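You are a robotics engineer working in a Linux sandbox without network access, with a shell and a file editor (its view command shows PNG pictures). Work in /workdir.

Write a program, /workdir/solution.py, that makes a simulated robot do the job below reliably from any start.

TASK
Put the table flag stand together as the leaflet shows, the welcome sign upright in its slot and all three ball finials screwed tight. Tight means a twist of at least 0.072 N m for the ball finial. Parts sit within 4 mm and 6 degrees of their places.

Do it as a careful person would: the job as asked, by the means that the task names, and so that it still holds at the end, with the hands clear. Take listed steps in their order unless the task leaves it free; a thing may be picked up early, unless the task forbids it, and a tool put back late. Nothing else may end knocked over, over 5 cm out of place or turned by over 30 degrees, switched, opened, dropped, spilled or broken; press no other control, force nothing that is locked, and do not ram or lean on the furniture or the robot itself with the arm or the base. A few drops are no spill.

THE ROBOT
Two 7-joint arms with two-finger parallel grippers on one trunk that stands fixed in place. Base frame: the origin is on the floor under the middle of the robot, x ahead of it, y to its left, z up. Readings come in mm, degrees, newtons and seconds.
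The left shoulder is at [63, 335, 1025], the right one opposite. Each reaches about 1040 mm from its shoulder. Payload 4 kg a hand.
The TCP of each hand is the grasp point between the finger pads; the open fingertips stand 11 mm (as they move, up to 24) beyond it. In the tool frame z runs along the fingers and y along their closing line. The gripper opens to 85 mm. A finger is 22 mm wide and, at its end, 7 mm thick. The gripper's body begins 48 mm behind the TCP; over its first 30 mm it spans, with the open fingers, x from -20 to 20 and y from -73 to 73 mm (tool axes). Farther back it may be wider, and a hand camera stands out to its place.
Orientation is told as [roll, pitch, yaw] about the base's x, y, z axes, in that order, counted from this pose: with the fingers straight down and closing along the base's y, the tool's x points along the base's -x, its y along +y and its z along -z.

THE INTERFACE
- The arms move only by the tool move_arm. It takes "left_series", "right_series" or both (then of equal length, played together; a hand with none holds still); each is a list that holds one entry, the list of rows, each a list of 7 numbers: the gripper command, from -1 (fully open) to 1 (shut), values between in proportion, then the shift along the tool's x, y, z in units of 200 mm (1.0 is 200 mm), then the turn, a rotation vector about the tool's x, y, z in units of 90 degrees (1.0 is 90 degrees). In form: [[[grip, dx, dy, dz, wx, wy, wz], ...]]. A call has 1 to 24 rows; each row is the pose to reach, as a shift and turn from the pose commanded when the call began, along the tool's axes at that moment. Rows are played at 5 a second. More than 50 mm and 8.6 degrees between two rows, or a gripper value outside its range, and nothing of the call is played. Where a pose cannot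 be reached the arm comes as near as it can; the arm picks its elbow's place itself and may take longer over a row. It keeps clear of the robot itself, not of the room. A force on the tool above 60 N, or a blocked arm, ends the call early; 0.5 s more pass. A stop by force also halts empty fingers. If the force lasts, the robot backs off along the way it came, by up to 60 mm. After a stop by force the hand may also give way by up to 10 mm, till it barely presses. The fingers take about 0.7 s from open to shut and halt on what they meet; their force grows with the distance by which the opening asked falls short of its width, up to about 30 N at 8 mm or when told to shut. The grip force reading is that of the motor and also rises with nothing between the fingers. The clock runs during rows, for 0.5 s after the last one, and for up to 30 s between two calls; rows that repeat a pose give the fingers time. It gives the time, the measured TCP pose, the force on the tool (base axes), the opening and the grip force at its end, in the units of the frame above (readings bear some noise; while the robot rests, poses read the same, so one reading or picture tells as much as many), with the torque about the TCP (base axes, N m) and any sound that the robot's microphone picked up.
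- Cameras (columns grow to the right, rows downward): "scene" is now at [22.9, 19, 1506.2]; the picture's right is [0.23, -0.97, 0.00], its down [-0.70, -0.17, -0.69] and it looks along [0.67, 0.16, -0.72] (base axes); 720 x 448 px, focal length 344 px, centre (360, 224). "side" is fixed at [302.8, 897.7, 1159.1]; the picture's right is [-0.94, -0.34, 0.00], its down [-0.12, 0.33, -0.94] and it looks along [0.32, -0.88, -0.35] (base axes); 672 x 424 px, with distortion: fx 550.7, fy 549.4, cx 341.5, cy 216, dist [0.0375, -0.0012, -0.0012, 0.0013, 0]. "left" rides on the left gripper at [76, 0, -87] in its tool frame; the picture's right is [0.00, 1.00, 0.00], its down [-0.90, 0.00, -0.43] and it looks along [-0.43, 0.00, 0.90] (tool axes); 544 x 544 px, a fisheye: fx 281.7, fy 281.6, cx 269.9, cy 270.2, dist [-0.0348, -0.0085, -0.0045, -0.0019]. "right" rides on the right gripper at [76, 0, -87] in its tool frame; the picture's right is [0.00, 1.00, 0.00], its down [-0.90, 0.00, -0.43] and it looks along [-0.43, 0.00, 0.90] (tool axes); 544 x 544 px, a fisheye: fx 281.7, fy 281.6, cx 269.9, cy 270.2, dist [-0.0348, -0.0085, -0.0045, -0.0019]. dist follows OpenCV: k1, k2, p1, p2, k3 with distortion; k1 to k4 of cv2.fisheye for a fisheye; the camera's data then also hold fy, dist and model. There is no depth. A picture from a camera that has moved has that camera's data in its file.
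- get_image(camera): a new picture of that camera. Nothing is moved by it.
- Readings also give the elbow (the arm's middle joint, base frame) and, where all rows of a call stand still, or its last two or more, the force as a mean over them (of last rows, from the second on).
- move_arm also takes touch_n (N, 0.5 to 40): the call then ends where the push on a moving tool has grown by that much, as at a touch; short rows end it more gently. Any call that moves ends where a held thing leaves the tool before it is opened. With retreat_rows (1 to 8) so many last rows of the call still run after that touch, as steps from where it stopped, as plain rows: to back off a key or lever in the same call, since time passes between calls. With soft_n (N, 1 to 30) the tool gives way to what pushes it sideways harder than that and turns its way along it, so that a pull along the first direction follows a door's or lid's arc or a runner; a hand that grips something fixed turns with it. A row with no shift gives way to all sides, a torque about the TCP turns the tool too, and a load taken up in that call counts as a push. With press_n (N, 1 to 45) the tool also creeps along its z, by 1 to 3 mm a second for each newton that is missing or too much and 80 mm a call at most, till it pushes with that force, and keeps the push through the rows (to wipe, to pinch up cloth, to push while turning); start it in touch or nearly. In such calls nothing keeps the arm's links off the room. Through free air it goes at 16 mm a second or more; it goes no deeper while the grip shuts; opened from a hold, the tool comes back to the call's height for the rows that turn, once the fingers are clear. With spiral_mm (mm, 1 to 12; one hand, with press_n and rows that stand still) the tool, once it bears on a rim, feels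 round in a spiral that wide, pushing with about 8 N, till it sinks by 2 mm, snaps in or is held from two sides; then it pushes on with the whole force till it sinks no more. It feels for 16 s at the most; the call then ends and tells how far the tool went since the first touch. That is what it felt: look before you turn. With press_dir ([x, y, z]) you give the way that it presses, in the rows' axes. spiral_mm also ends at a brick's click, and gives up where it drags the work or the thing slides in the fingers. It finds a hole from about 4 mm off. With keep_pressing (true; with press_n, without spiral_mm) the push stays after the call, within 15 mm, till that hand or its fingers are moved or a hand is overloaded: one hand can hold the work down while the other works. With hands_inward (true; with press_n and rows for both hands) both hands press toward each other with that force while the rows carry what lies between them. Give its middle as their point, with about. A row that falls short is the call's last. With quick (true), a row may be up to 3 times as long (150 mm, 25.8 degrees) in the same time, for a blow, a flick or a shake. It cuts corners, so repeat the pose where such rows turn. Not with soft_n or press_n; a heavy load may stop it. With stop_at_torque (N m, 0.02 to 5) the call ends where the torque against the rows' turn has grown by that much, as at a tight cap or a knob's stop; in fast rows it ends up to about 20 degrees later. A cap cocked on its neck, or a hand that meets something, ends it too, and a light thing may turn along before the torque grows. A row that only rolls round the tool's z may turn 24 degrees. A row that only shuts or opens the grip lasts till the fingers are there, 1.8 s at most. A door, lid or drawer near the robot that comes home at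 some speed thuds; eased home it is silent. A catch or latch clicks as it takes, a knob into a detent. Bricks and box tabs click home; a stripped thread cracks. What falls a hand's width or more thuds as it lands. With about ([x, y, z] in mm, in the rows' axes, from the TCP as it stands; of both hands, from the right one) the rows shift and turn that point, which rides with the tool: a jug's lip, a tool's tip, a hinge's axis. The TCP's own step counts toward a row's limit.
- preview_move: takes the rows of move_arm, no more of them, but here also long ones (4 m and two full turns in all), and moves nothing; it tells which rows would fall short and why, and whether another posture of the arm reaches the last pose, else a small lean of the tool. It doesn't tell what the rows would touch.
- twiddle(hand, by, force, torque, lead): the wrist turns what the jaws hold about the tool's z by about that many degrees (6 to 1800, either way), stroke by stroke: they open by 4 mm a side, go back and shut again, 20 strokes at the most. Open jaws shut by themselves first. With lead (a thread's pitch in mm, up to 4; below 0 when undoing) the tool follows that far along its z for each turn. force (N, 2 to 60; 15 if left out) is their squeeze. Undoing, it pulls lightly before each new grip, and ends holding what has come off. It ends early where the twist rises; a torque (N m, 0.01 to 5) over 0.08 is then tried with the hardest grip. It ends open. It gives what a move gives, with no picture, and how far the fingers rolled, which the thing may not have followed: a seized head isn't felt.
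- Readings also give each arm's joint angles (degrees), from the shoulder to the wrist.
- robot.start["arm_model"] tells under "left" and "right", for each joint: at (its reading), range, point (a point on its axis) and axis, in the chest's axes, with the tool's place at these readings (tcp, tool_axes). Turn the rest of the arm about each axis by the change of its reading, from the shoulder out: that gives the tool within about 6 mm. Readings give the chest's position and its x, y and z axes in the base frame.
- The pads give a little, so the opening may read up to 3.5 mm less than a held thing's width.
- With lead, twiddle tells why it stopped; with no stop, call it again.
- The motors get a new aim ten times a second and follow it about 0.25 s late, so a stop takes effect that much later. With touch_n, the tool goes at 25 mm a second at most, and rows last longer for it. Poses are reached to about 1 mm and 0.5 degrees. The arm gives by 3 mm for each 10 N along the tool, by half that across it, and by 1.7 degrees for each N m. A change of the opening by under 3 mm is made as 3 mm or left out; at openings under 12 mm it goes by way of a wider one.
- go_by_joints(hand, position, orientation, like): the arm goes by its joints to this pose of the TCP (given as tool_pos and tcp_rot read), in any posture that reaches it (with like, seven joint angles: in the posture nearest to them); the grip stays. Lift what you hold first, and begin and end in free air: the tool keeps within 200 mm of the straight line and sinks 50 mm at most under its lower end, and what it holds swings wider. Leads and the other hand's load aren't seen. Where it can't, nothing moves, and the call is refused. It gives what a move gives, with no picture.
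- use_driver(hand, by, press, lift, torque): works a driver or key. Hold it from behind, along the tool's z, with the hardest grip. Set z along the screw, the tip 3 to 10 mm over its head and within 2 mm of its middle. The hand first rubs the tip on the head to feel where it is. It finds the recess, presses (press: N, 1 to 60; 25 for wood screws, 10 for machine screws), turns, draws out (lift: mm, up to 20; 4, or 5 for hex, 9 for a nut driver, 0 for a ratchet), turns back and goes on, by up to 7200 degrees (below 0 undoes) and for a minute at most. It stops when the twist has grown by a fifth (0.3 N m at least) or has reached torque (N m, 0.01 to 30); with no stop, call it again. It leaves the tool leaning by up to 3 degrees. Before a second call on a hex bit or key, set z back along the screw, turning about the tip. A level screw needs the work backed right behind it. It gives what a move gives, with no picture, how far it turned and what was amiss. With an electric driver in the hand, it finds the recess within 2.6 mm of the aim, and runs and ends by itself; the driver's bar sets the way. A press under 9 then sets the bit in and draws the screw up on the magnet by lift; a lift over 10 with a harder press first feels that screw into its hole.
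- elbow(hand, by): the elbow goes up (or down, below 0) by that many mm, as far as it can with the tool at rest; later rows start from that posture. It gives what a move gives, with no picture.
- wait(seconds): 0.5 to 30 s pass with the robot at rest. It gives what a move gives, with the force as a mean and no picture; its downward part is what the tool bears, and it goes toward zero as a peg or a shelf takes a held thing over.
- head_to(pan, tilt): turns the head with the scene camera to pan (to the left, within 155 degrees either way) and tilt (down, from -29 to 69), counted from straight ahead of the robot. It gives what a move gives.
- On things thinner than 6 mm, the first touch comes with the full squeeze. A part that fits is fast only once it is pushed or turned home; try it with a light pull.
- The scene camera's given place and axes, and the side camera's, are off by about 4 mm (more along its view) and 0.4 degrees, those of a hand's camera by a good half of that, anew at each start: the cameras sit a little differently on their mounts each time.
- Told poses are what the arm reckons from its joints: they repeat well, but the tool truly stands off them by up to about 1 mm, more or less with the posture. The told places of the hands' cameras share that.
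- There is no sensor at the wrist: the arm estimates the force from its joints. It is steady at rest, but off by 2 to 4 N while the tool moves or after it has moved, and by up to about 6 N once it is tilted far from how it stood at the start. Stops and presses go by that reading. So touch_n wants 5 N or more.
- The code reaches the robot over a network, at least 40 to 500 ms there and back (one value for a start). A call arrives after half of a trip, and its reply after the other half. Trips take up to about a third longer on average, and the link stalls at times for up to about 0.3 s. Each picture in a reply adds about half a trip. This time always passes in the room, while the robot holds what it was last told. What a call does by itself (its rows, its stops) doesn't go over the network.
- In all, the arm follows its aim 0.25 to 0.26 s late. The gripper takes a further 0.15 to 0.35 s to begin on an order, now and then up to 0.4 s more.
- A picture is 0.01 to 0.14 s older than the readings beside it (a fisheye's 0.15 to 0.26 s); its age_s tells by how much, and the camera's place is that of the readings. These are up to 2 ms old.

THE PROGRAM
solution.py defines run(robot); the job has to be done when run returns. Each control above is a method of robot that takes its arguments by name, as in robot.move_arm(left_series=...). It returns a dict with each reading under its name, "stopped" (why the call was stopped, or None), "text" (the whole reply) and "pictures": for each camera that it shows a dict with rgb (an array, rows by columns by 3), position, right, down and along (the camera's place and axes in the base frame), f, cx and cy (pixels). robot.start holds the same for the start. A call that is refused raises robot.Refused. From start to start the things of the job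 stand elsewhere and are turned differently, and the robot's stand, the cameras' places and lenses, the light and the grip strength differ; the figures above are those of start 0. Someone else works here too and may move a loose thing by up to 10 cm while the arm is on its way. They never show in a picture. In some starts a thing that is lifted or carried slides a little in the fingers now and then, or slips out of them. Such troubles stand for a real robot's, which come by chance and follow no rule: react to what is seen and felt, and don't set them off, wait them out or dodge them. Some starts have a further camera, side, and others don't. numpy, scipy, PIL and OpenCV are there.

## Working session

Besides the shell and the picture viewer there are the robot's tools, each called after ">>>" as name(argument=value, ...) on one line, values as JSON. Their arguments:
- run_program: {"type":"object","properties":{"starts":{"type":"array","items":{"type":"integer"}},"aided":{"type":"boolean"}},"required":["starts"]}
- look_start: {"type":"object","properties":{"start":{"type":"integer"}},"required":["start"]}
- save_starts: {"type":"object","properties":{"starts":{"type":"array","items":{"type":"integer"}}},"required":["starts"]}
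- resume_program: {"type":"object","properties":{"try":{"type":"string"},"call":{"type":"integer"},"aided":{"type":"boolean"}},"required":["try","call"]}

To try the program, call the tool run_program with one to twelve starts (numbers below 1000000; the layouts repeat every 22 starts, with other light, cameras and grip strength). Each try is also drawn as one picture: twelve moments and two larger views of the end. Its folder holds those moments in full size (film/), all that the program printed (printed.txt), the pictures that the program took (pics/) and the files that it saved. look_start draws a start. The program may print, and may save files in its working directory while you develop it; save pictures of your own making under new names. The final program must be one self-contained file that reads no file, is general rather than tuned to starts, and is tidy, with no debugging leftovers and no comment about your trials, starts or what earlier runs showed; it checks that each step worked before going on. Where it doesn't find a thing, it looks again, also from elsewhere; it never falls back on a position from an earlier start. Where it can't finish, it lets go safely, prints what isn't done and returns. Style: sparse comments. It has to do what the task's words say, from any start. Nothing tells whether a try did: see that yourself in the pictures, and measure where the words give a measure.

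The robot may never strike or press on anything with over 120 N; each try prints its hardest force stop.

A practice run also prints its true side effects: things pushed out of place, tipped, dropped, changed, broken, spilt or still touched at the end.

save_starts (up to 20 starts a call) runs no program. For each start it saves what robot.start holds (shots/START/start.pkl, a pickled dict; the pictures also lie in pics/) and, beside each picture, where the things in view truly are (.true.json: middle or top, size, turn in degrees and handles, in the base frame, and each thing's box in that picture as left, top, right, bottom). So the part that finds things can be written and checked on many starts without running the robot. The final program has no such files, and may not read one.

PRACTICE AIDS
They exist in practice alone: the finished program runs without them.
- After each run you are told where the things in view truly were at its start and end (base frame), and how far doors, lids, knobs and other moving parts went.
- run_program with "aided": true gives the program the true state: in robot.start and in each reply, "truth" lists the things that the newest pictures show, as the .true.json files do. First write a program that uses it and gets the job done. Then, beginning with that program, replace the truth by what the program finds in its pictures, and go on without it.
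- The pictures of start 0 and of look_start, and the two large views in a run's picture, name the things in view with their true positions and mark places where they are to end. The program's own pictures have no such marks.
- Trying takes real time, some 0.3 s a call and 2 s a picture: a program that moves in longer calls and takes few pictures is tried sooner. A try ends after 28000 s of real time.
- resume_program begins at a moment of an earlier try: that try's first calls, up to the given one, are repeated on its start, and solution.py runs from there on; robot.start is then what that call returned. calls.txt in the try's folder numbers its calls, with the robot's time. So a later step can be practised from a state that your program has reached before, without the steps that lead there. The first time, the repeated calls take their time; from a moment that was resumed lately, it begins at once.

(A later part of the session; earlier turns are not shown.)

```bash
cd /workdir/dev; cat g_job.py; cat x_hooks.py x_job.py x_slip.py
```

```text
# ----------------------------------------------------------------- the job

FLIP = rot(X, 180)
FARTHEST = 762.0
ASIDE = 45.0
# What the masts and flags will take up, counted from under the middle hole with y away from the robot
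FLAG_ROOM = Shape([("brass", block((-110, 110), (-20, 20), (30, 205))),
                   ("white", block((-170, 170), (-20, 65), (75, 175)))])


class Job(Handler):
    def __init__(self, robot):
        super().__init__(robot)
        self.gathered, self.tight, self.to_go = [], set(), {}
        self.pulls, self.reviewed = 0, False

    @property
    def facing(self):
        """1 if the sign's side of the base faces the robot, else -1."""
        return np.sign(self.base.T[0, 1])

    def aside(self, flag):
        """By how many degrees a flag points behind the line of the masts."""
        return self.facing * wrap(heading(flag.T[:3, 0]) - heading(self.base.T[:3, 0]))

    def slot_goal(self):
        return Goal(self.base, [pose(SLOT - 8 * Z, rot(Z, turn)) for turn in (0, 180)], 0, 8,
                    SLOT + grid((-48, 48), (0,), (0,)))

    def hole_goal(self, hole):
        return Goal(self.base, [pose(hole - 21 * Z, rot(Z, roll)) for roll in ROLLS], 0, 21, [hole])

    def sleeve_goal(self, mast):
        """Flags go on turned aside, where they leave room for the work on the finials."""
        along = heading(mast.T[:3, :3].T @ self.base.T[:3, 0])
        asides = np.repeat(np.arange(-75, 76, 15), 2)
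        seats = [pose((top_of(mast) - SLEEVE) * Z, rot(Z, along + self.facing * aside) @ (FLIP if i % 2 else UPRIGHT))
                 for i, aside in enumerate(asides)]
        return Goal(mast, seats, 2 * (asides < 30) + np.abs(asides - ASIDE) / 30, 62, [top_of(mast) * Z])

    def stud_goal(self, mast):
        seats = [pose((top_of(mast) - ENGAGED) * Z, rot(Z, roll)) for roll in ROLLS]
        return Goal(mast, seats, 0, ENGAGED, [top_of(mast) * Z])

    def mast_in(self, hole):
        spot = apply(self.base.T, hole - 21 * Z)
        return next((mast for mast in self.masts if mast.host is self.base and norm(mast.T[:3, 3] - spot) < 30), None)

    def empty_hands(self, keep=()):
        for arm in self.arms:
            if arm.load and arm.load not in keep:
                self.put_down(arm, Goal(None, *self.free_spots(arm.load), 15))

    def draw_base(self):
        """Hooks the open fingers behind the base and draws it back within reach."""
        self.pulls += 1
        back, middle = self.facing * self.base.T[:3, 1], self.base.T[:3, 3]
        edge = middle + (37.5 if self.facing > 0 else 9.5) * back + 30 * Z
        boxes, body = self.scenery(self.base, *self.guests(self.base)), beads(self.base.boxes)
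        options = []
        for lean, camera, slant in grid((24, 30, 36, 42), (0, 180), range(-24, 25, 8)):
            R = tool_down(heading(back) + camera, lean, heading(back))
            T = pose(edge - (fingertip(85) - 15) * R[:, 2] + 14 * rot(np.cross(back, Z), lean) @ back, R)
            way = -level(heading(back) + slant)
            pull = way * (4 + (middle[0] - FARTHEST + 12) / -way[0])
            slide = np.array([pose(k * pull) for k in np.linspace(0, 1, 5)])
            room = clearance(carried(slide, body), boxes, 10)
            stations = np.concatenate([with_retreat(T), slide @ T, with_retreat(slide[-1] @ T)])
            cost = (lean / 10 + abs(slant) / 12 - room[1:].min() + crowding(stations[None], 85, boxes)[0]
                    + crowding(with_retreat(T)[None], 85, self.scenery())[0])
            options += [(cost + arm.strain(stations).max(), arm, T, pull) for arm in self.arms
                        if not arm.load and room[1:].min() > 1]
        if self.shove(self.base, options, 85, 25):
            self.review()

    def gather(self, part):
        """Brings a flag or finial forward if the masts and flags would shut it in."""
        self.empty_hands()
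        room = Part("", FLAG_ROOM, self.base.T @ pose(HOLES[1] - 30 * Z, rot(Z, 90 - 90 * self.facing)))
        self.parts.append(room)
        plan = self.plan(part, Goal(None, *self.free_spots(part), 15))
        self.parts.remove(room)
        if not plan:
            i = self.flags.index(part) if part in self.flags else 1
            mast = Part("", TALL_MAST if i == 1 else SHORT_MAST, self.base.T @ pose(HOLES[i] - 21 * Z))
            goal = self.sleeve_goal(mast) if part in self.flags else self.stud_goal(mast)
            for _ in range(3):
                self.find(part)
                if self.set_aside(part, goal) or self.set_aside(part) or not self.nudge(part):
                    break
        self.gathered.append(part.middle)

    def mount(self, candidates, goal):
        """Puts one of the loose candidates in its seat."""
        self.empty_hands([arm.load for arm in self.arms
                          if arm.load in candidates and self.daring < 0.8 and self.seats_for(arm, goal)])
        if not any(arm.load for arm in self.arms):
            loose = [part for part in candidates if not part.host]
            known = [part for part in loose if part.local is not None]
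            direct = (part for part in known if len(known) > 1 and self.plan(part, goal))
            self.fetch(next(direct, (known or loose)[0]), goal)
        arm = next(arm for arm in self.arms if arm.load)
        self.tight.discard(arm.load)
        self.to_go.pop(arm.load, None)
        self.insert(arm, goal)

    def shaft_grips(self, arm, mast, turn=0.0, keep_clear=NOTHING):
        """Paths that take a mast by its shaft from the side and turn it, as (cost, path), the best first."""
        foot, best = mast.T[:3, 3], top_of(mast) - 81
        ways = grid(np.arange(-100, 101, 8.0), (70, 80, 87), np.arange(best + 3, 45, -6.0))
        T = np.array([backed(pose(apply(mast.T, height * Z), tool_down(way, lean)), 13) for way, lean, height in ways])
        arcs = np.stack([turned(np.eye(4), rot(Z, k * turn), foot) @ T for k in np.linspace(0, 1, 5)], 1)
        stations = np.concatenate([with_retreat(T), arcs[:, 1:-1], with_retreat(arcs[:, -1])], 1)
        cost = arm.strain(stations).max(1) + np.abs(ways[:, 1] - 80) / 15 + np.abs(ways[:, 2] - best) / 10
        near = self.ranked(cost, 500)
        riders = self.guests(mast)
        cost = (cost[near] + crowding(with_retreat(T[near]), 26, np.concatenate([NOTHING] + [p.boxes for p in riders]))
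                + crowding(stations[near], 26, np.concatenate([SURROUNDS, self.scenery(mast, *riders), keep_clear])))
        return [(cost[i], arcs[near[i]]) for i in self.ranked(cost, 30)]

    def hold(self, arm, mast, path):
        self.approach(arm, path, 26)
        spot, pictures = backed(path[0], -13)[:3, 3], [self.snap(arm)]
        on_shaft = apply(inv(mast.T), spot)
        self.inspect(mast, pictures)
        self.expect(self.chain(mast), pictures)
        self.close_in(arm, shifted(path[0], (apply(mast.T, on_shaft) - spot) * (1, 1, 0)), 12)

    def turning_plan(self, mast, error):
        for turn in (error, error / 2, error / 3, error / 5):
            options = [(cost, arm, path) for arm in self.arms for cost, path in self.shaft_grips(arm, mast, turn)]
            for i in self.ranked(np.array([option[0] for option in options]), 30):
                _, arm, path = options[i]
                if self.can_follow(arm, [backed(path[0], AWAY), *path, backed(path[-1], AWAY)]):
                    return arm, path, turn
        raise Trouble("there is no grasp to turn the mast")

    def aim(self, flag, aside, tolerance):
        """Turns the flag's mast by its shaft until the flag points that far aside."""
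        self.empty_hands()
        mast = flag.host
        for _ in range(7):
            error = self.facing * (aside - self.aside(flag))
            if abs(error) < tolerance:
                return
            arm, path, turn = self.turning_plan(mast, error)
            self.park(arm.other)
            self.hold(arm, mast, path)
            if abs(error) < 10:
                turn = np.clip(self.facing * (aside - self.aside(flag)), turn - 3, turn + 3)
            start, turns = arm.T, np.linspace(0, turn, min(int(abs(turn) / 4) + 2, 24))
            arm.play([(turned(start, rot(Z, t), backed(start, -13)[:3, 3]), 1.0) for t in turns])
            flag.T = turned(flag.T, rot(Z, turn), flag.T[:3, 3])
            self.let_go(arm)
            self.inspect(mast, [self.snap(arm)])
        raise Trouble(f"the {flag.name} doesn't point the right way")

    @staticmethod
    def arc(centre, lean, start, end):
        """Tool poses that hold a ball at a lean and swing round the upright through it."""
        ways = np.linspace(start, end, int(np.ceil(abs(end - start) / 7.5)) + 1)
        return np.array([backed(pose(centre, tool_down(way, lean)), 16) for way in ways])

    def screwing_plan(self, finial, flag):
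        """The hand that turns the finial, its stroke as (lean, start, end), and the other's path to the shaft."""
        mast, centre = finial.host, apply(finial.T, BALL * Z)
        boxes = np.concatenate([SURROUNDS, self.scenery(finial, mast)])
        options = []
        for arm in self.arms:
            for side, lean, sweep in grid((-30, -15, 0, 15, 30), (18, 25, 32, 40), (60, 90, 120, 150)):
                way = heading(centre - arm.chain.shoulder) + side
                stroke = lean, way + sweep / 2, way - sweep / 2
                arc = self.arc(centre - THREAD / 2 * Z, *stroke)[::2]
                stations = np.concatenate([arc, with_retreat(arc[0]), with_retreat(arc[-1])])
                cost = arm.strain(stations).max() / 2 + lean / 20 + 400 / sweep + abs(side) / 40
                if np.isfinite(cost):
                    options.append((cost + crowding(stations[None], 30, boxes)[0], arm, stroke, stations))
        for flag_swing, i in grid((75, 0), self.ranked(np.array([option[0] for option in options]), 25)):
            _, arm, stroke, stations = options[i]
            if self.can_follow(arm, [backed(stations[0], AWAY), *stations[:-8]]):
                swept = np.concatenate([placed(T, hand_boxes(30)) for T in stations[::2]])
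                swept[:, 3, :3] += 8
                swept = np.concatenate([swept] + [placed(turned(flag.T, rot(Z, -turn), centre), flag.shape.boxes[1:])
                                                  for turn in range(0, flag_swing, 8)])
                for _, path in self.shaft_grips(arm.other, mast, 0, swept)[:10]:
                    if self.can_follow(arm.other, [backed(path[0], AWAY), path[0]]):
                        return arm, stroke, path[:1]
        raise Trouble("there is no way to turn the finial")

    def twist(self, arm, centre, lean, start, end):
        """Swings the open hand to start, takes the ball and turns it to end."""
        now = start + wrap(heading(arm.T[:3, 0]) - start)
        arm.play([(T, grip_for(30)) for T in (arm.T, *self.arc(centre, lean, now, start))])
        poses = self.arc(centre, lean, start, end)
        arm.play([(poses[0], grip_for(30))] + [(T, 1.0) for T in poses])
        if not pinched(arm.opening, 18):
            raise Trouble("the finial isn't between the fingers")

    def tighten(self, finial, flag):
        """Screws the finial down while the other hand holds the mast, then turns the flag straight by it."""
        self.empty_hands()
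        arm, stroke, path = self.screwing_plan(finial, flag)
        mast, (lean, start, end) = finial.host, stroke
        self.park(arm)
        self.hold(arm.other, mast, path)
        self.approach(arm, self.arc(apply(finial.T, BALL * Z), *stroke)[::2], 30)
        pictures = self.snaps(arm)
        self.inspect(mast, pictures)
        self.expect([finial], pictures)
        centre = apply(finial.T, BALL * Z)
        self.close_in(arm, self.arc(centre, *stroke)[0], 18)
        centre -= self.thread_left(finial) * Z
        self.screw_down(arm, finial, flag, centre, stroke)
        self.tight.add(finial)
        arm.open_to(30)
        self.let_go(arm.other)
        for _ in range(5):
            self.inspect(mast, self.snaps(arm))
            turn = np.clip(-self.facing * self.aside(flag), end - start, start - end)
            if abs(turn) < 1.5:
                break
            self.twist(arm, centre, lean, (start + end - turn) / 2, (start + end + turn) / 2)
            arm.open_to(30)
            flag.T = turned(flag.T, rot(Z, turn), flag.T[:3, 3])
        self.let_go(arm)

    @staticmethod
    def thread_left(finial):
        return max(0.0, finial.local[2, 3] - (top_of(finial.host) - ENGAGED - THREAD))

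    def screw_down(self, arm, finial, flag, centre, stroke):
        """Turns the finial until it sits on the flag and the mast, or the ball, slips in the full grip."""
        lean, start, end = stroke
        left, first = self.thread_left(finial), heading(flag.T[:3, 0])
        to_go, spent, swung = self.to_go.get(finial, 360 * THREAD / PITCH), 0.0, 0.0
        while spent < 4000 and swung < 70:
            sweep = 50 if swung > 20 else np.clip(to_go - 130, 50, start - end)
            self.twist(arm, centre + left * Z, lean, start, start - sweep)
            self.inspect(finial, [self.snap(arm.other)])
            left, swung = self.thread_left(finial), wrap(first - heading(flag.T[:3, 0]))
            spent, to_go = spent + sweep, to_go - sweep
            if left > 1.5:
                to_go = max(to_go, 360 * (left - 1) / PITCH)
            elif swung > (30 if to_go < 0 else 70) or to_go < -500:
                return
            self.to_go[finial] = to_go
        raise Trouble("the finial doesn't go down its thread")

    def steps(self):
        """The next steps in the leaflet's order, as (description, action, arguments); any one may go first."""
        masts = [self.mast_in(hole) for hole in HOLES]
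        if self.base.T[0, 3] > FARTHEST and self.pulls < 3:
            return [("draw the base nearer", self.draw_base)]
        for part in self.flags + self.finials:
            new = part.local is not None and all(norm(part.middle - spot) > 15 for spot in self.gathered)
            if new and not any(masts) and self.daring < 0.8:
                return [(f"bring the {part.name} forward", self.gather, part)]
        if self.sign.host is not self.base:
            return [("put the sign in its slot", self.mount, [self.sign], self.slot_goal())]
        todo = [("set a mast", self.mount, self.masts[:1] if i == 1 else self.masts[1:], self.hole_goal(HOLES[i]))
                for i in (0, 2, 1) if not masts[i]]
        if todo:
            return todo
        for flag in self.flags:
            if flag.host in masts and not -25 < self.aside(flag) < 110:
                return [(f"turn the {flag.name} aside", self.aim, flag, ASIDE, 15)]
        todo = [(f"put the {self.flags[i].name} on", self.mount, [self.flags[i]], self.sleeve_goal(masts[i]))
                for i in (2, 0, 1) if self.flags[i].host is not masts[i]]
        if todo:
            return todo
        for i in (2, 1, 0):
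            finial = next((finial for finial in self.finials if finial.host is masts[i]), None)
            if finial in self.tight:
                continue
            if i and self.aside(self.flags[i - 1]) < 22:
                return [(f"turn the {self.flags[i - 1].name} aside", self.aim, self.flags[i - 1], ASIDE, 15)]
            if finial:
                return [("screw a finial tight", self.tighten, finial, self.flags[i])]
            return [("put a finial on", self.mount, self.finials, self.stud_goal(masts[i]))]
        if not self.reviewed:
            return [("check the stand", self.review)]
        return [(f"turn the {flag.name} straight", self.aim, flag, 0, 2)
                for flag in self.flags if abs(self.aside(flag)) > 3]

    def free_hands(self):
        """Draws the hands out of the work, but for one that still holds its load."""
        for arm in sorted(self.arms, key=lambda arm: -arm.T[2, 3]):
            if arm.load and not pinched(arm.opening, arm.grasps.width):
                self.lose(arm.load)
                arm.load = None
            if not arm.load:
                self.let_go(arm)

    def assemble(self):
        """Works through the steps and looks again after each that fails; True once none is left."""
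        failures, description = 0, "look the table over"
        for count in range(80):
            try:
                self.daring = 0.3 * failures
                self.free_hands()
                if failures == 3 or failures and any(part.local is None for part in self.pieces):
                    self.survey()
                if failures or not count:
                    self.review()
                todo = self.steps()
                if not todo:
                    return True
                description, action, *arguments = todo[failures // 2 % len(todo)]
                self.reviewed = False
                action(*arguments)
                failures, self.reviewed = 0, action == self.review
            except (Trouble, self.robot.Refused) as trouble:
                print(f"Could not {description}: {trouble}")
                failures += 1
                if failures == 7:
                    break
        return False

    def withdraw(self):
        for action, *arguments in [(self.free_hands,), (self.empty_hands,), *((self.park, arm) for arm in self.arms)]:
            try:
                action(*arguments)
            except (Trouble, self.robot.Refused) as trouble:
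                print(f"Could not draw the hands back: {trouble}")


def run(robot):
    job = Job(robot)
    done = job.assemble()
    job.withdraw()
    if done:
        print("The flag stand is together.")
    else:
        undone = [f"the {part.name} isn't mounted" for part in job.pieces if not part.rides_on(job.base)]
        undone += ["a finial isn't tight" for finial in job.finials if finial not in job.tight]
        print("Not done:", "; ".join(undone or ["the flags' direction isn't confirmed"]))


import pickle, time, traceback
np.set_printoptions(precision=1, suppress=True, linewidth=170)
TRUTH = {}
T0 = time.process_time()
def log(*a):
    print('%6.0f' % SC[0].now['clock'], *a, flush=True)
SC = []
_init = Scene.__init__
def init(s, robot):
    SC.append(s); s.count = 0; s.note = ''
    get = robot.get_image
    def get_image(**k):
        r = get(**k); s.truth = r.get('truth') or []; s.raw = r['pictures'][k['camera']]; return r
    robot.get_image = get_image
    _init(s, robot)
Scene.__init__ = init
_snap = Scene.snap
def snap(s, arm):
    p = _snap(s, arm); s.count += 1; p.n = s.count; p.side = arm.side; p.truth = s.truth
    cv2.imwrite('p%03d.jpg' % p.n, s.raw['rgb'][..., ::-1], [cv2.IMWRITE_JPEG_QUALITY, 97, cv2.IMWRITE_JPEG_SAMPLING_FACTOR, cv2.IMWRITE_JPEG_SAMPLING_FACTOR_444])
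    pickle.dump(dict(pic={k: v for k, v in s.raw.items() if k != 'rgb'}, side=arm.side, tool=p.tool, blockers=p.blockers, camera=s.cameras.get(arm), truth=s.truth,
                     parts=[(q.name, None if q.local is None else q.T) for q in s.parts], hosts=[s.parts.index(q.host) if q.host in s.parts else q.host and q.host.side for q in s.parts], now={k: v for k, v in s.now.items() if k not in ('pictures', 'text', 'truth', 'arm_model')}), open('p%03d.pkl' % p.n, 'wb'))
    return p
Scene.snap = snap
def versus(part, truth):
    ts = [t for t in truth if t['name'] == part.name.replace('base', 'flag stand base')]
    if part.local is None: return 'NONE'
    if not ts: return ''
    t = min(ts, key=lambda t: norm(part.middle - t['centre']))
    yaw = heading(-part.T[:3, 2] if 'finial' in part.name else part.T[:3, 0])
    if part.name.endswith(('mast', 'finial')) and part.host: return 'err %s tilt %.0f/%s' % (part.middle - t['centre'], angle(part.T[:3, 2], Z), t['tilt'])
    return 'err %s yaw %.0f/%.0f tilt %.0f/%s' % (part.middle - t['centre'], yaw, t['yaw'], angle(part.T[:3, 2], Z), t['tilt'])
_examine = Scene.examine
def examine(s, part):
    r = _examine(s, part); log('examine', part.name, bool(r), 'p%d' % s.count, part.middle, versus(part, s.truth)); return r
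Scene.examine = examine

FITS = []
def logged(f):
    def g(parts, priors, pictures, scenery, *a, **k):
        before = [p.T for p in parts]; DEPTH.append(1)
        seen, matched = f(parts, priors, pictures, scenery, *a, **k); DEPTH.pop()
        if parts[0].name and not DEPTH:
            FITS.append(dict(clock=SC[0].now['clock'], pics=[p.n for p in pictures], names=[p.name for p in parts], hosts=[parts.index(p.host) if p.host in parts else None for p in parts], before=before, after=[p.T for p in parts], priors=priors, scenery=scenery, seen=seen, matched=matched))
            pickle.dump(FITS[-1], open('f%03d.pkl' % len(FITS), 'wb'))
            SC[0].note = 'f%d p%s ' % (len(FITS), ','.join(str(p.n) for p in pictures)) + '; '.join('%s %s d%s %s' % (p.name[:6], ' '.join('%d/%d' % (m, s) for m, s in zip(matched[i], seen[i])), p.middle - apply(before[i], p.shape.middle), versus(p, pictures[-1].truth + pictures[0].truth)) for i, p in enumerate(parts))
        return seen, matched
    return g
DEPTH = []
fit, track = logged(fit), logged(track)
def hook(cls, name, before=None, after=None):
    f = getattr(cls, name)
    def g(s, *a, **k):
        if before: log(name, before(s, *a, **k))
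        r = f(s, *a, **k)
        if after: log(' ' + name, after(s, r, *a, **k))
        return r
    setattr(cls, name, g)
hook(Scene, 'survey', lambda s: '', lambda s, r: [p.name for p in s.parts if p.local is None])
hook(Handler, 'pick', lambda s, p, n: '%s %s w%.0f slew %.0f lean %.0f %s' % (p.name, n.arm.side, n.grasps.width, n.grasps.slew, angle(n.T[:3, 2], -Z), n.T[:3, 3]))
hook(Handler, 'close_in', None, lambda s, r, a, T, *x: '%s open %.1f off %s F %s | %s' % (a.side, a.opening, a.T[:3, 3] - T[:3, 3], s.now[a.side + '_wrist_force'], s.note))
hook(Handler, 'fit_load', None, lambda s, r, *a: s.note)
hook(Handler, 'carry', None, lambda s, r, a, *g: '%s lean %.0f' % (r[1], angle(a.T[:3, 2], -Z)))
hook(Handler, 'confirm', None, lambda s, r, *a: s.note)
hook(Handler, 'set_aside', lambda s, p, *a: p.name, lambda s, r, *a: r)
hook(Goal, 'offset', None, lambda s, r, *a: np.array(r))
hook(Scene, 'inspect', None, lambda s, r, *a: s.note)
hook(Scene, 'review', lambda s: '')
hook(Scene, 'lose', lambda s, p: p.name)
hook(Handler, 'shove', lambda s, p, o, *a: '%s %d options' % (p.name, sum(np.isfinite(x[0]) for x in o)), lambda s, r, p, *a: (r, p.middle))
hook(Handler, 'hand_over', lambda s, p, *a: p.name, lambda s, r, *a: r)
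hook(Job, 'aim', lambda s, f, *a: '%s %s from %.0f' % (f.name, a, s.aside(f)))
hook(Job, 'draw_base', lambda s: s.base.middle, lambda s, r: s.base.middle)
hook(Job, 'screwing_plan', None, lambda s, r, *a: (r[0].side, np.array(r[1]), r[2][0][:3, 3], 'lean %.0f' % angle(r[2][0][:3, 2], -Z)))
hook(Job, 'twist', None, lambda s, r, a, c, l, b, e: '%.0f open %.1f/%.1f grip %s/%s F %s T %s | F %s T %s' % (e - b, a.opening, a.other.opening, s.now[a.side + '_finger_force'], s.now[a.other.side + '_finger_force'], s.now[a.side + '_wrist_force'], s.now[a.side + '_torque'], s.now[a.other.side + '_wrist_force'], s.now[a.other.side + '_torque']))
_left = Job.thread_left
def thread_left(f):
    r = _left(f); log('  left %.2f' % r); return r
Job.thread_left = staticmethod(thread_left)
_absent = Scene.absent
def absent(s, part, pictures):
    v = presence(part, pictures, s.scenery(part))
    if v < 0.5: log('presence', part.name, '%.2f' % v, [p.n for p in pictures])
    return _absent(s, part, pictures)
Scene.absent = absent
_call = Rig.call
def call(s, name, **k):
    try: r = _call(s, name, **k)
    except s.robot.Refused as e:
        log('REFUSED', name, e, np.array(k.get('position', 0)), np.array(k.get('like', 0)), 'from', np.array(s.now[k.get('hand', 'left') + '_joint angles'])); raise
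    odd = {a: b for a, b in r.items() if a not in ('text', 'pictures', 'truth', 'clock', 'taken') and not a.startswith(('left_', 'right_', 'chest', 'head')) and 'allow a turn' not in a and a != 'stops so far' and b is not None}
    if odd: log('  !', name, str(r.get('stopped') or odd)[:90].replace('the force on the tool changed by as much as was asked','touch').split('; the')[0], [v for a, v in odd.items() if 'went' in a] or '')
    return r
Rig.call = call
_run = run
_print = print
def print(*a, **k):
    _print(*a, **k, file=LOG); LOG.flush()
    if not a[0][:6].strip().isdigit(): _print('%.0f' % SC[0].now['clock'], *a)
LOG = open('log.txt', 'w')
class Enough(BaseException): pass
LIMIT, TROUBLES = 3600, 6
_steps = Job.steps
def steps(s):
    r = _steps(s); log('STEP', [x[0] for x in r], 'cpu %.0f' % (time.process_time() - T0))
    s.troubles = getattr(s, 'troubles', 0) + (s.daring > 0)
    if r and (s.now['clock'] > LIMIT or s.troubles > TROUBLES): raise Enough
    return r
Job.steps = steps
def run(robot):
    try: _run(robot)
    except Enough: print('stopped early')
    finally:
        s = SC[0]; print('cpu %.0f pictures %d' % (time.process_time() - T0, s.count))

LIMIT, TROUBLES = 7000, 40
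ODDS = {'sign': .25, 'mast': .45, 'flag': .4, 'finial': .35}
def let_slip(arm):
    arm.play([(arm.T, grip_for(arm.grasps.width + 9))] * 3); arm.open_to(0)
    log('DROPPED', arm.load.name, arm.load.middle); arm.rig.doom = None
    raise Trouble('deliberate slip')
_pick = Handler.pick
def pick(s, part, plan):
    if not hasattr(s, 'dice'): s.dice, s.had = np.random.default_rng(int(1000 * abs(s.base.middle[1]))), set()
    s.doom = None
    _pick(s, part, plan)
    if part not in s.had and s.daring == 0:
        s.had.add(part)
        if s.dice.random() < ODDS[part.name.split()[-1]]:
            if s.dice.random() < .4: let_slip(plan.arm)
            s.doom = s.dice.uniform(40, 200)
Handler.pick = pick
_bj = Arm.by_joints
def by_joints(arm, a, b):
    s = arm.rig
    if arm.load and getattr(s, 'doom', None):
        tcp = arm.poses(np.array([a, b]))[:, :3, 3]; d = norm(tcp[1] - tcp[0]); doom, s.doom = s.doom, None
        if d > doom:
            _bj(arm, a, a + (b - a) * doom / d); let_slip(arm)
        _bj(arm, a, b); s.doom = doom - d
    else: _bj(arm, a, b)
Arm.by_joints = by_joints
_st = Job.steps
def steps2(s):
    if s.daring > 1.3: raise Enough
    return _st(s)
Job.steps = steps2
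```

```bash
cd /workdir/dev; cat t_tmp.py; echo ------; cat t_tmp2.py; echo -----; cat lib.py; echo ----; cat restore.py; echo ----; cat tplan.py; cat moved.py
```

```text
import glob,re,numpy as np,collections
R=collections.defaultdict(list)
for f in sorted(glob.glob('/workdir/runs/03[158]_start*/log.txt')):
    L=open(f).read().split('\n'); stage=False
    for i,l in enumerate(L):
        if ' carry ' in l: stage=True
        elif stage and 'fit_load' in l:
            stage=False
            parts=l.split('; '); a=parts[-1]
            if len(parts)<2: continue
            m=re.findall(r'(\d+)/(\d+) ',a.split(' d[')[0]+' '); e=re.search(r'err \[(.*?)\]',a)
            eh=re.search(r'err \[(.*?)\]',parts[0] if len(parts)==2 or 'mast' in a or ' m ' in a or 'short' in a else parts[1])
            if not e or not eh or len(m)<2: continue
            d=np.array(e.group(1).split(),float)-np.array(eh.group(1).split(),float)
            nxt=next((x for x in L[i+1:i+6] if 'carry' in x or 'fit_load' in x or 'Could' in x),'')
            r=sorted([int(x)/(int(y)+3) for x,y in m])
            R[a[:4].replace('tall','shor').replace('pink','flag').replace('whit','flag').replace('red ','flag')].append((r[-2],np.hypot(*d[:2]),'fit_load' in nxt,f.split('/')[3],l.split()[2],m))
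for k,v in R.items():
    a=np.array([x[:3] for x in v]); print(k,len(v))
    for lo,hi in ((0,.15),(.15,.25),(.25,.35),(.35,.45),(.45,1.1)):
        s=(a[:,0]>=lo)&(a[:,0]<hi)
        if s.any(): print('  ratio',lo,hi,'n',s.sum(),'pressed',int(a[s,2].sum()),'err median %.1f'%np.median(a[s,1]),'>3.5:',(a[s,1]>3.5).sum())
    for x in v:
        if x[1]>3.5 and x[2]: print('     ',x[3],x[4],'%.2f %.1f'%x[:2],x[5])
------
import glob,re,numpy as np,collections
V=lambda s:np.array(s.split(),float)
N=collections.Counter()
for f in sorted(glob.glob('/workdir/runs/03[158]_start*/log.txt')+glob.glob('/workdir/runs/028_start*/log.txt')):
    for l in open(f):
        if ('fit_load' in l or 'close_in' in l) and ';' not in l:
            d=re.search(r' d\[(.*?)\] err \[(.*?)\]',l)
            if not d: continue
            k=l.split()[1]; a=l[l.index(' f',16):]; nm=a.split()[2][:4]; N[k,nm]+=1
            d,e=V(d.group(1)),V(d.group(2))
            if np.linalg.norm(d)>4.5 or np.linalg.norm(e)>4.5: print(f.split('/')[3],k,a.strip()[:110],'| before %.1f after %.1f'%(np.linalg.norm(e-d),np.linalg.norm(e)))
print(N)
-----
import sys,glob,pickle,time,os
for f in ('a_core','b_boxes','b_shapes','c_vision','d_motion','e_scene','f_handling','g_job'):
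    exec(compile(open(f'/workdir/dev/{f}.py').read(),f'/workdir/dev/{f}.py','exec'))
np.set_printoptions(precision=2,suppress=True,linewidth=170)
START=pickle.load(open('/workdir/shots/0/start.pkl','rb'))
class FakeRobot:
    class Refused(Exception): pass
    def __init__(s,now): s.start=dict(now); s.start.setdefault('arm_model',START['arm_model'])
def load_pic(f):
    d=pickle.load(open(f,'rb')); rig=Rig(FakeRobot(d['now'])); a=rig.arms[d['side']=='right']
    p=Picture(d['pic'],a.T,np.concatenate([a.boxes(),a.other.boxes()])); p.side=d['side']; p.name=f; p.opening=a.opening; p.truth=d['truth']; p.raw=d['pic']['rgb']
    return p
NOTHING=np.empty((0,4,4))
def load_run(D,pat='survey',offsets=None):
    if offsets is None and os.path.exists(D+'/offs.pkl'): offsets=pickle.load(open(D+'/offs.pkl','rb'))
    ps=[load_pic(f) for f in sorted(glob.glob(D+f'/snap*{pat}*.pkl'))]
    sv=ps if pat=='survey' else [p for p in ps if 'survey' in p.name] or load_run(D)
    for s in HANDS:
        wood=np.median(np.vstack([p.table_tones() for p in sv if p.side==s]),0)
        for p in ps:
            if p.side==s: p.wood=wood; p.develop(wood,np.zeros(3) if offsets is None else offsets[s])
    return ps
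RUNS=['/workdir/runs/019_start0']+sorted(glob.glob('/workdir/runs/020_*'))
def draw(p,parts,scale=2,crop=None,scenery=np.empty((0,4,4)),gamma=.8):
    im=cv2.resize(np.uint8(255*(p.raw[...,::-1]/255.)**gamma),None,fx=scale,fy=scale,interpolation=cv2.INTER_CUBIC)
    for part in parts:
        r=edges(p,part,np.concatenate([scenery,p.blockers]+[o.boxes for o in parts if o is not part]),2)
        for uv,s,o in zip(p.project(r[:,:3]),r[:,7],r[:,6]):
            cv2.circle(im,tuple(np.int32(((uv+.5)*scale-.5)*16)),12,(0,255,0) if s>.5 and abs(o)<1 else (255,0,255),-1,cv2.LINE_AA,4)
    if crop:
        c,h=crop; uv=np.int32(np.clip(p.project(c),h,544-h)*scale); h=int(h*scale); im=im[uv[1]-h:uv[1]+h,uv[0]-h:uv[0]+h]
    return im
def tile(ims,cols,out='/tmp/m.png'):
    h=max(i.shape[0] for i in ims);w=max(i.shape[1] for i in ims)
    o=np.zeros((h*((len(ims)+cols-1)//cols),w*cols,3),np.uint8)
    for k,i in enumerate(ims): o[h*(k//cols):h*(k//cols)+i.shape[0],w*(k%cols):w*(k%cols)+i.shape[1]]=i
    cv2.imwrite(out,o)
SHAPES={'leaflet':LEAFLET,'base':BASE,'welcome sign':SIGN,'tall mast':TALL_MAST,'short mast':SHORT_MAST,'pink flag':PINK_FLAG,'red flag':RED_FLAG,'white flag':WHITE_FLAG,'ball finial':FINIAL,'sign holder':SIGN_HOLDER,'mast holder':MAST_HOLDER,'flag holder':FLAG_HOLDER}
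def rundir(r): return r if os.path.isdir(r) else glob.glob('/workdir/runs/'+r+'*')[0]
def cams(D):
    c={}
    for f in sorted(glob.glob(D+'/p0[0-3]*.pkl')):
        d=pickle.load(open(f,'rb'))
        if d['camera'] is not None: c[d['side']]=d['camera']
    return c
def pic(D,n):
    D=rundir(D); d=pickle.load(open(D+'/p%03d.pkl'%n,'rb')); raw=cv2.imread(D+'/p%03d.jpg'%n)[...,::-1]
    p=Picture({**d['pic'],'rgb':raw},d['tool'],d['blockers']); p.raw=raw; p.n=n; p.side=d['side']; p.truth=d['truth']; p.now=d['now']
    p.parts=[Part(a,SHAPES[a],T) for a,T in d['parts']]
    cam=d['camera'] or cams(D).get(d['side'])
    if cam is None: cam=(np.median(p.table_tones(),0),np.zeros(3))
    p.develop(*cam); return p
def load_fit(D,n):
    D=rundir(D); f=pickle.load(open(D+'/f%03d.pkl'%n,'rb')); f['pictures']=[pic(D,k) for k in f['pics']]
    f['parts']=[Part(a,SHAPES[a],T) for a,T in zip(f['names'],f['after'])]
    for p,h in zip(f['parts'],f.get('hosts',[])):
        if h is not None: p.hand_to(f['parts'][h])
    return f
def settle(parts,ps,scenery):
    src=open('/workdir/dev/c_vision.py').read(); src=src[src.index('def fit('):src.index('def resting')].replace('def fit(','def _f(').replace('        picture.eye = eye\n','        pass\n')
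    exec(src,globals()); _f(parts,[(q.T,np.zeros(6)) for q in parts],ps,scenery,(7,5,3,2,2))
----
from lib import *
def restore(D,n):
    D=rundir(D); d=pickle.load(open(D+'/p%03d.pkl'%n,'rb')); j=Job(FakeRobot(d['now'])); j.cameras={a:1 for a in j.arms}
    for p,(_,T) in zip(j.parts,d['parts']): p.local=T
    for p,h in zip(j.parts,d['hosts']):
        if isinstance(h,int): p.hand_to(j.parts[h])
        elif h: a=j.arms[h=='right']; p.hand_to(a); a.load=p
    ys=beads(j.scenery(j.leaflet))[:,1]; j.span=vec(ys.min(),ys.max())
    return j
def sketch(j,extra=(),out='/tmp/m.png'):
    ims=[]
    for A,o in ((np.array([[0,-1,0],[-1,0,0]]),(700,1050)),(np.array([[1,0,0],[0,0,-1]]),(0,1500))):
        im=np.full((1050,1400 if not ims else 1100,3),255,np.uint8)
        for bs,c in ((j.scenery(j.leaflet),(0,120,0)),(j.arms[0].boxes(),(255,0,0)),(j.arms[1].boxes(),(0,0,255)),(extra,(0,0,0))):
            for B in bs: cv2.polylines(im,[cv2.convexHull(np.int32(apply(B,grid((-1,1),(-1,1),(-1,1))*B[3,:3])@A.T+o))],True,c,1,cv2.LINE_AA)
        ims.append(im)
    cv2.imwrite(out,cv2.resize(np.hstack(ims),None,fx=.6,fy=.6,interpolation=cv2.INTER_AREA))
----
from lib import *
from sim import world
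def desc(plan):
    _,arm,g,T,_,seat=plan
    return '%s%.0f/%.0f%s'%(arm.side[0],g.width,angle(T[:3,2],-Z),('s%d'%g.slew if g.slew else '')+('TAIL' if plan.hold[0,3]>70 and g.width<2 and plan.hold[0,2]<-.45 and backed(plan.hold,-16)[0,3]>52 else ''))
class Dry(Job):
    def find(s,p): return True
    def pick(s,p,plan): s.out.append(p.name[:2]+':'+desc(plan)); plan.arm.load=p; plan.arm.grasps=plan.grasps; s.last=plan
    def put_down(s,arm,goal): arm.load.T=goal.seats[0]; arm.load=None; s.out[-1]+='>aside'
    def insert(s,arm,goal):
        p=arm.load; p.host=goal.host; p.local=goal.seats[s.last.seat]; arm.load=None
        if p in s.flags: s.out[-1]+='@%.0f'%s.aside(p)
    def aim(s,flag,aside,tolerance):
        for _ in range(7):
            e=s.facing*(aside-s.aside(flag))
            if abs(e)<tolerance: return
            a,path,turn=s.turning_plan(flag.host,e); s.out.append('t%.0f'%turn); flag.local=flag.local@pose(R=rot(Z*flag.local[2,2],turn))
    def tighten(s,f,flag):
        a,sh,path=s.screwing_plan(f,flag); s.out.append('[%s%.0f/%.0f]'%(a.side[0],sh[0],sh[1]-sh[2])); s.tight.add(f)
        flag.local=flag.local@pose(R=rot(Z*flag.local[2,2],-s.facing*s.aside(flag)))
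    def survey(s): pass
    def review(s): pass
def load_job(n):
    j=Dry(FakeRobot(START)); j.cameras={1:1}; j.out=[]
    for q in world(n):
        p=[p for p in j.parts if p.name==q.name and p.local is None][0]; p.T=q.T
    j.place_holders(); ys=beads(j.scenery(j.leaflet))[:,1]; j.span=vec(ys.min(),ys.max())
    return j
if __name__=='__main__':
  for n in eval(sys.argv[1]):
    j=load_job(n); t0=time.time(); miss=[p.name for p in j.parts if p.local is None]
    if any('holder' not in m for m in miss): print(n,'missing',miss); continue
    ok=j.assemble()
    print(n,ok,'%.0fs'%(time.time()-t0),'x%.0f'%j.base.T[0,3],' '.join(j.out),flush=True)
from lib import *
for D in sorted(glob.glob('/workdir/runs/'+sys.argv[1]+'*')):
    last={}
    for f in sorted(glob.glob(D+'/p[0-9]*.pkl')):
        d=pickle.load(open(f,'rb')); held=[n for (n,_),h in zip(d['parts'],d['hosts']) if isinstance(h,str)]
        for t in d['truth']:
            if t['name'].endswith(('holder','base','leaflet','flag','sign')):
                c=vec(*t['centre']); n=t['name']
                if n in last and norm(c-last[n][0])>5 and n not in held and not last[n][3] and not (c[2]>840 and last[n][0][2]>840): print(D[-7:],f[-8:-4],'%.0f'%d['now']['clock'],n,last[n][:3],'->',c,t['yaw'])
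                last[n]=(c,t['yaw'],f[-8:-4],n in held)
```

```bash
cd /workdir/runs; grep -h "close_in" 03[158]_*/log.txt | grep -E "(tall m|short ) " | grep -v "base" | cut -c1-200 | awk '{print}' | sed -E 's/.*\| //' | head -150
```

```text
f12 p40 short  54/108 d[ 1.5 -1.4  0.2] err [ 0.5  0.5 -2.3] yaw 46/13 tilt 0/0
f17 p51 short  80/119 d[ 0.3 -1.8 -0.1] err [-0.7 -1.7  0.1] yaw 69/13 tilt 0/0
f23 p64 tall m 69/114 d[4.  3.  0.1] err [2.8 3.1 0.3] yaw -17/13 tilt 1/0
f10 p36 short  86/112 d[0.9 0.4 0. ] err [ 0.4  0.5 -1.7] yaw -163/-11 tilt 0/0
f15 p47 short  76/113 d[0.4 0.3 0. ] err [ 1.4  0.8 -1.4] yaw 75/-11 tilt 0/0
f20 p58 tall m 89/116 d[ 0.8 -0.   0. ] err [ 0.9 -0.3 -0.3] yaw 3/-11 tilt 0/0
f31 p98 tall m 85/143 d[ 0.3 -0.   0. ] err [ 1.5 -0.4 -2.6] yaw -21/27 tilt 93/92
f13 p68 short  81/105 d[ 0.3 -0.6  0. ] err [ 0.5 -0.  -2.7] yaw -13/1 tilt 1/0
f18 p79 short  85/119 d[ 0.8 -0.3 -0. ] err [ 1.5  0.4 -0.4] yaw -177/1 tilt 0/0
f23 p89 tall m 90/114 d[ 0.7 -1.6 -0. ] err [ 0.9 -1.9 -0.3] yaw 170/1 tilt 1/0
f8 p36 short  89/111 d[-0.9 -0.5 -1.1] err [-1.3 -1.  -2. ] yaw 15/-6 tilt 0/0
f14 p49 short  67/113 d[-0.   0.2 -0. ] err [-0.1  0.1 -1.7] yaw 43/-6 tilt 0/0
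f20 p62 tall m 82/113 d[ 1.2 -0.2  0. ] err [ 1.5  0.2 -0.6] yaw 9/-6 tilt 0/0
f13 p63 short  87/113 d[ 0.2 -1.1  0. ] err [ 0.1 -0.2 -0.2] yaw 92/1 tilt 0/0
f19 p75 short  82/108 d[-0.1  0.7 -0. ] err [ 0.2 -0.4 -1. ] yaw 21/1 tilt 0/0
f25 p87 tall m 92/114 d[0.2 0.9 0.1] err [ 0.4 -0.1  0.4] yaw 52/1 tilt 0/0
f8 p38 short  82/113 d[-1.  -0.2 -0. ] err [-0.6 -0.2 -1.8] yaw -31/-14 tilt 0/0
f15 p52 short  85/114 d[0.4 1.  0. ] err [ 0.5  1.6 -0.5] yaw 45/-14 tilt 0/0
f21 p65 tall m 89/119 d[1.1 0.9 0.5] err [0.9 2.4 0.7] yaw -56/-14 tilt 1/0
f12 p43 short  92/122 d[ 0.4 -0.   0. ] err [ 0.7 -0.  -1.2] yaw -166/32 tilt 0/0
f18 p55 short  74/110 d[ 0.2 -0.6  0. ] err [ 0.1  0.1 -2.3] yaw 100/32 tilt 0/0
f23 p66 tall m 80/123 d[ 0.6 -0.5  0. ] err [ 0.7 -1.4  0.1] yaw -154/32 tilt 0/0
f10 p45 short  88/121 d[ 0.5 -0.8 -0. ] err [ 0.3  1.4 -0.3] yaw 173/1 tilt 0/0
f15 p56 short  87/113 d[0.7 0.5 0. ] err [ 0.8  0.6 -1.6] yaw 11/1 tilt 0/0
f20 p67 tall m 85/111 d[1.1 0.4 0. ] err [ 0.8  1.  -0.6] yaw 102/1 tilt 0/0
f10 p38 short  93/111 d[ 0.7  2.  -0.3] err [ 0.7  1.6 -1.1] yaw -97/-14 tilt 0/0
f15 p48 short  91/116 d[0.6 1.5 0. ] err [1.3 1.5 0. ] yaw -55/-14 tilt 0/0
f20 p58 tall m 94/117 d[ 1.  -3.6 -0.6] err [ 3.  -2.8 -0. ] yaw -73/-14 tilt 1/0
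f11 p40 short  67/108 d[ 0.7 -6.2  0. ] err [ 0.2 -6.2 -2.4] yaw 58/6 tilt 1/0
f17 p52 short  85/122 d[-0.4 -1.2 -0. ] err [-1.2 -1.5  0.2] yaw 58/6 tilt 0/0
f23 p65 tall m 92/110 d[ 4.9 -0.7 -0.4] err [ 3.2 -1.3 -1.3] yaw -65/6 tilt 1/0
f6 p28 short  84/119 d[ 0.7 -0.1 -0. ] err [ 0.4  0.5 -0.5] yaw -98/0 tilt 0/0
f11 p39 short  79/120 d[-0.6  0.6 -0. ] err [ 0.5 -0.1  0.1] yaw -58/0 tilt 0/0
f16 p49 tall m 74/110 d[ 0.5 -0.1  0. ] err [ 1.  -0.4 -1.9] yaw 1/0 tilt 0/0
f7 p30 short  90/109 d[0. 1. 0.] err [ 0.4  1.4 -1.2] yaw -49/0 tilt 0/0
f13 p43 short  89/107 d[-0.1  0.7  0. ] err [-0.1  0.9 -0.9] yaw 5/0 tilt 0/0
f18 p54 tall m 81/105 d[ 0.8 -0.2  0. ] err [ 1.1  0.6 -1.7] yaw -146/0 tilt 0/0
f8 p32 short  93/113 d[-0.  -0.8 -0. ] err [-0.9 -0.2 -0.4] yaw -24/2 tilt 0/0
f14 p44 short  86/118 d[0.1 0.2 0. ] err [-0.1  1.4 -0.2] yaw -14/2 tilt 0/0
f20 p57 tall m 86/114 d[-0.1  0.4  0. ] err [-0.   1.2 -0.2] yaw -87/2 tilt 0/0
f9 p36 short  71/113 d[ 1.5 -3.6 -0.6] err [ 0.8 -2.5 -1.8] yaw 100/-2 tilt 0/0
f14 p47 short  65/114 d[ 1.  -0.4  0. ] err [ 1.3  0.5 -0.8] yaw -80/-2 tilt 0/0
f19 p58 tall m 96/113 d[ 3.5 -1.5 -0. ] err [ 2.9 -1.   0.9] yaw -91/-2 tilt 0/0
f12 p45 short  78/120 d[-0.9 -0.5  0. ] err [ 0.1  0.3 -1.5] yaw -97/13 tilt 0/0
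f18 p57 short  74/119 d[ 0.5 -2.5 -0. ] err [-0.3 -1.1 -0.7] yaw 162/13 tilt 0/0
f25 p72 tall m 79/121 d[ 2.2 -0.2  0. ] err [-0.1 -1.3  0.7] yaw 133/13 tilt 0/0
f9 p38 short  83/113 d[ 0.5  0.2 -0. ] err [ 0.1  0.2 -0. ] yaw 56/-11 tilt 0/0
f14 p49 short  69/110 d[2.  1.2 0.2] err [0.3 2.4 0.2] yaw 4/-11 tilt 1/0
f20 p62 tall m 86/109 d[4.2 1.1 0. ] err [3.5 2.4 0.2] yaw -179/-11 tilt 0/0
f8 p32 short  77/112 d[-0.3 -1.   0. ] err [ 0.1 -0.2 -1.9] yaw 139/29 tilt 0/0
f14 p44 short  94/115 d[-0.8  0.  -0. ] err [-0.6 -0.8 -0.5] yaw 25/29 tilt 0/0
f19 p55 tall m 76/120 d[ 0.7  1.  -0.6] err [1.9 0.6 0.3] yaw 30/29 tilt 0/0
f9 p42 short  72/109 d[ 0.1 -0.4  0. ] err [ 0.3  0.7 -0.9] yaw 57/1 tilt 1/0
f18 p60 short  74/117 d[-1.5  0.2 -0.1] err [-0.7 -0.8  0.1] yaw 8/1 tilt 0/0
f24 p72 tall m 57/117 d[-0.6 -0.7 -0.1] err [-0.7 -1.2  0.2] yaw 23/1 tilt 0/0
f9 p38 short  81/111 d[0.3 0.2 0. ] err [ 0.2  0.  -3.8] yaw 23/-6 tilt 0/0
f15 p51 short  68/112 d[ 0.2 -0.8  0. ] err [ 0.6 -0.5 -1.3] yaw 121/-6 tilt 0/0
f21 p63 tall m 93/111 d[ 2.8  2.6 -0.3] err [ 3.   2.3 -0.5] yaw -25/-6 tilt 2/0
f8 p32 short  69/111 d[-0.3  0.1 -0. ] err [ 0.3  0.2 -0.8] yaw -124/1 tilt 0/0
f13 p43 short  67/110 d[0.3 1.2 0. ] err [ 0.5 -0.2 -1. ] yaw 71/1 tilt 0/0
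f18 p54 tall m 89/113 d[-0.2  1.3  0. ] err [-0.1 -0.4 -0.2] yaw -137/1 tilt 0/0
f10 p53 short  78/115 d[-2.7 -0.1 -0.3] err [-2.6  0.5 -0.3] yaw 40/-14 tilt 0/0
f15 p66 short  71/112 d[ 0.2 -0.5  0. ] err [ 0.7 -0.7 -0.8] yaw -29/-2 tilt 0/0
f22 p82 tall m 94/119 d[2.9 0.2 0.2] err [2.5 0.4 0.5] yaw -59/-11 tilt 0/0
f11 p51 short  60/110 d[ 0.3  0.3 -0. ] err [0.4 0.8 0.4] yaw 156/32 tilt 1/0
f16 p62 short  59/110 d[ 0.3 -0.6  0. ] err [ 1.7  0.2 -0.3] yaw 46/32 tilt 0/0
f22 p75 tall m 85/111 d[0.1 0.8 0. ] err [0.5 0.9 0.4] yaw -175/32 tilt 0/0
f8 p34 short  79/112 d[ 2.  -2.1  0. ] err [ 1.6 -0.7 -1.6] yaw -150/1 tilt 1/0
f14 p47 short  86/110 d[3.3 1.7 0.1] err [ 3.4  1.  -2.5] yaw -166/1 tilt 1/0
f20 p60 tall m 83/113 d[ 0.2 -0.9  0. ] err [-0.1 -0.9 -0.6] yaw -159/1 tilt 0/0
f10 p41 short  71/110 d[ 0.8 -0.1 -0. ] err [ 0.1  0.4 -1.5] yaw 62/-14 tilt 0/0
f15 p52 short  83/121 d[ 0.3  0.1 -0. ] err [-1.3  0.3 -0.5] yaw 127/-14 tilt 0/0
f21 p65 tall m 76/109 d[1.1 0.6 0. ] err [ 1.   0.1 -0.3] yaw 133/-14 tilt 0/0
f9 p38 short  73/104 d[ 0.1 -4.7  0. ] err [ 0.6 -4.8 -2.1] yaw -71/6 tilt 0/0
f12 p60 short  73/131 d[-3.2 -2.8 -1.2] err [-3.  -2.4  2.9] yaw -22/24 tilt 1/0
f18 p73 short  65/110 d[ 1.6  2.2 -0.2] err [ 1.3 -0.4 -2. ] yaw -55/6 tilt 1/0
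f24 p86 tall m 70/106 d[1.2 0.  0. ] err [ 2.   0.2 -0.5] yaw 8/6 tilt 0/0
f38 p112 tall m 93/135 d[-0.  1. -0.] err [ 1.4 -1.6 -3.3] yaw -31/15 tilt 97/96
f46 p140 tall m 68/140 d[-0.3  0.2 -0. ] err [ 0.9 -1.3  4.5] yaw -128/-123 tilt 91/92
f8 p32 short  89/111 d[ 2.1  0.2 -0. ] err [ 0.6 -0.9 -0.9] yaw 32/-1 tilt 0/0
f13 p43 short  87/114 d[0.2 0.3 0. ] err [ 0.6  0.3 -0.3] yaw 82/-1 tilt 0/0
f17 p61 short  81/109 d[ 1.3 -1.4 -0. ] err [ 0.2 -1.6 -2.7] yaw -137/15 tilt 0/0
f23 p73 tall m 87/116 d[-0.6  0.6 -0. ] err [-0.5  0.1  0.7] yaw -100/-1 tilt 0/0
f33 p87 tall m 91/167 d[-0.2 -0.3  0. ] err [ 0.4  0.5 -0.5] yaw -11/52 tilt 92/92
f9 p35 short  81/121 d[-0.9 -0.8  0. ] err [-0.7  0.2 -0.4] yaw -165/0 tilt 0/0
f14 p45 short  95/120 d[ 0.7  0.1 -0. ] err [ 0.7 -0.2 -0.6] yaw 39/0 tilt 0/0
f18 p63 short  92/140 d[ 1.2 -2.7 -0.9] err [ 0.  -3.8  1.9] yaw 61/-46 tilt 0/0
f24 p76 tall m 81/116 d[ 0.9 -0.6  0. ] err [ 0.3 -0.5 -0.2] yaw 137/0 tilt 0/0
f7 p30 short  97/117 d[-0.5  0.7  0. ] err [ 0.5  0.7 -0.4] yaw 54/-23 tilt 0/0
f10 p48 short  85/119 d[ 0.2  0.7 -0. ] err [ 0.   0.  -0.3] yaw -162/-23 tilt 0/0
f16 p60 short  88/136 d[-0.2  0.  -0. ] err [-0.1  0.2 -0.1] yaw 1/-85 tilt 93/93
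f20 p78 short  83/135 d[ 0.1 -0.8 -0. ] err [ 0.3 -0.4 -0.6] yaw 6/-87 tilt 94/93
f25 p88 tall m 94/119 d[-0.3  0.2 -0.4] err [ 0.1 -0.8  0.3] yaw 123/-23 tilt 1/0
f34 p101 tall m 109/136 d[ 2.9  0.4 -0.3] err [ 2.1 -0.3 -1. ] yaw -26/-115 tilt 96/96
f11 p58 short  64/107 d[ 0.5 -0.7  0. ] err [ 0.4 -0.2 -1.9] yaw 56/0 tilt 0/0
f14 p80 short  92/112 d[ 0.5 -0.7  0. ] err [ 0.6 -1.3 -1.3] yaw -27/0 tilt 1/0
f19 p90 short  64/109 d[ 0.3 -0.1  0. ] err [ 0.2 -0.3  3.9] yaw -48/-10 tilt 0/0
f26 p121 tall m 85/109 d[0.7 0.1 0. ] err [ 0.5  0.5 -1.5] yaw -100/0 tilt 0/0
f31 p132 short  89/136 d[ 0.8 -0.2 -0.8] err [1.1 0.7 1.7] yaw -83/-69 tilt 0/0
f6 p28 short  76/113 d[ 0.1 -0.3 -0. ] err [ 0.2 -0.1 -0. ] yaw 143/-10 tilt 0/0
f9 p46 short  69/109 d[1.4 0.  0. ] err [ 0.6 -0.4 -1.8] yaw -74/-10 tilt 0/0
f14 p57 short  52/107 d[ 0.  -0.2 -0. ] err [ 0.1 -0.9 -1.3] yaw 13/-25 tilt 0/0
f18 p77 short  53/105 d[-0.8 -1.1 -0. ] err [-0.7 -1.8  0.5] yaw 130/-99 tilt 94/93
f20 p81 short  75/137 d[-0.7  0.9 -0. ] err [-0.7  0.  -0.5] yaw 170/-135 tilt 93/93
f26 p93 tall m 67/106 d[0.6 0.2 0. ] err [-0.1 -1.3 -0.2] yaw 134/-10 tilt 0/0
f9 p49 short  86/114 d[ 1.1 -0.3 -0. ] err [ 0.8  0.1 -0.6] yaw -67/-15 tilt 0/0
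f15 p61 short  86/112 d[ 2.1 -1.3 -0. ] err [ 2.4  0.4 -1.1] yaw -24/-15 tilt 0/0
f22 p75 tall m 85/113 d[ 0.5 -0.9  0. ] err [ 1.2  0.5 -0.3] yaw 14/-15 tilt 0/0
f44 p118 tall m 94/139 d[0.3 0.3 0. ] err [ 0.8  0.5 -1.7] yaw 26/-108 tilt 92/92
f11 p73 short  83/114 d[ 0.6 -0.4  0. ] err [ 1.1  0.7 -1.3] yaw -25/-3 tilt 1/0
f14 p91 short  86/112 d[0.3 0.9 0. ] err [ 0.9  0.7 -1.7] yaw 110/-3 tilt 0/0
f22 p112 short  77/137 d[0.7 0.1 0. ] err [ 1.2 -0.1 -3.7] yaw 145/175 tilt 70/70
f28 p124 tall m 76/112 d[ 3.5  0.5 -0. ] err [ 3.1  0.5 -1. ] yaw 67/-3 tilt 0/0
```

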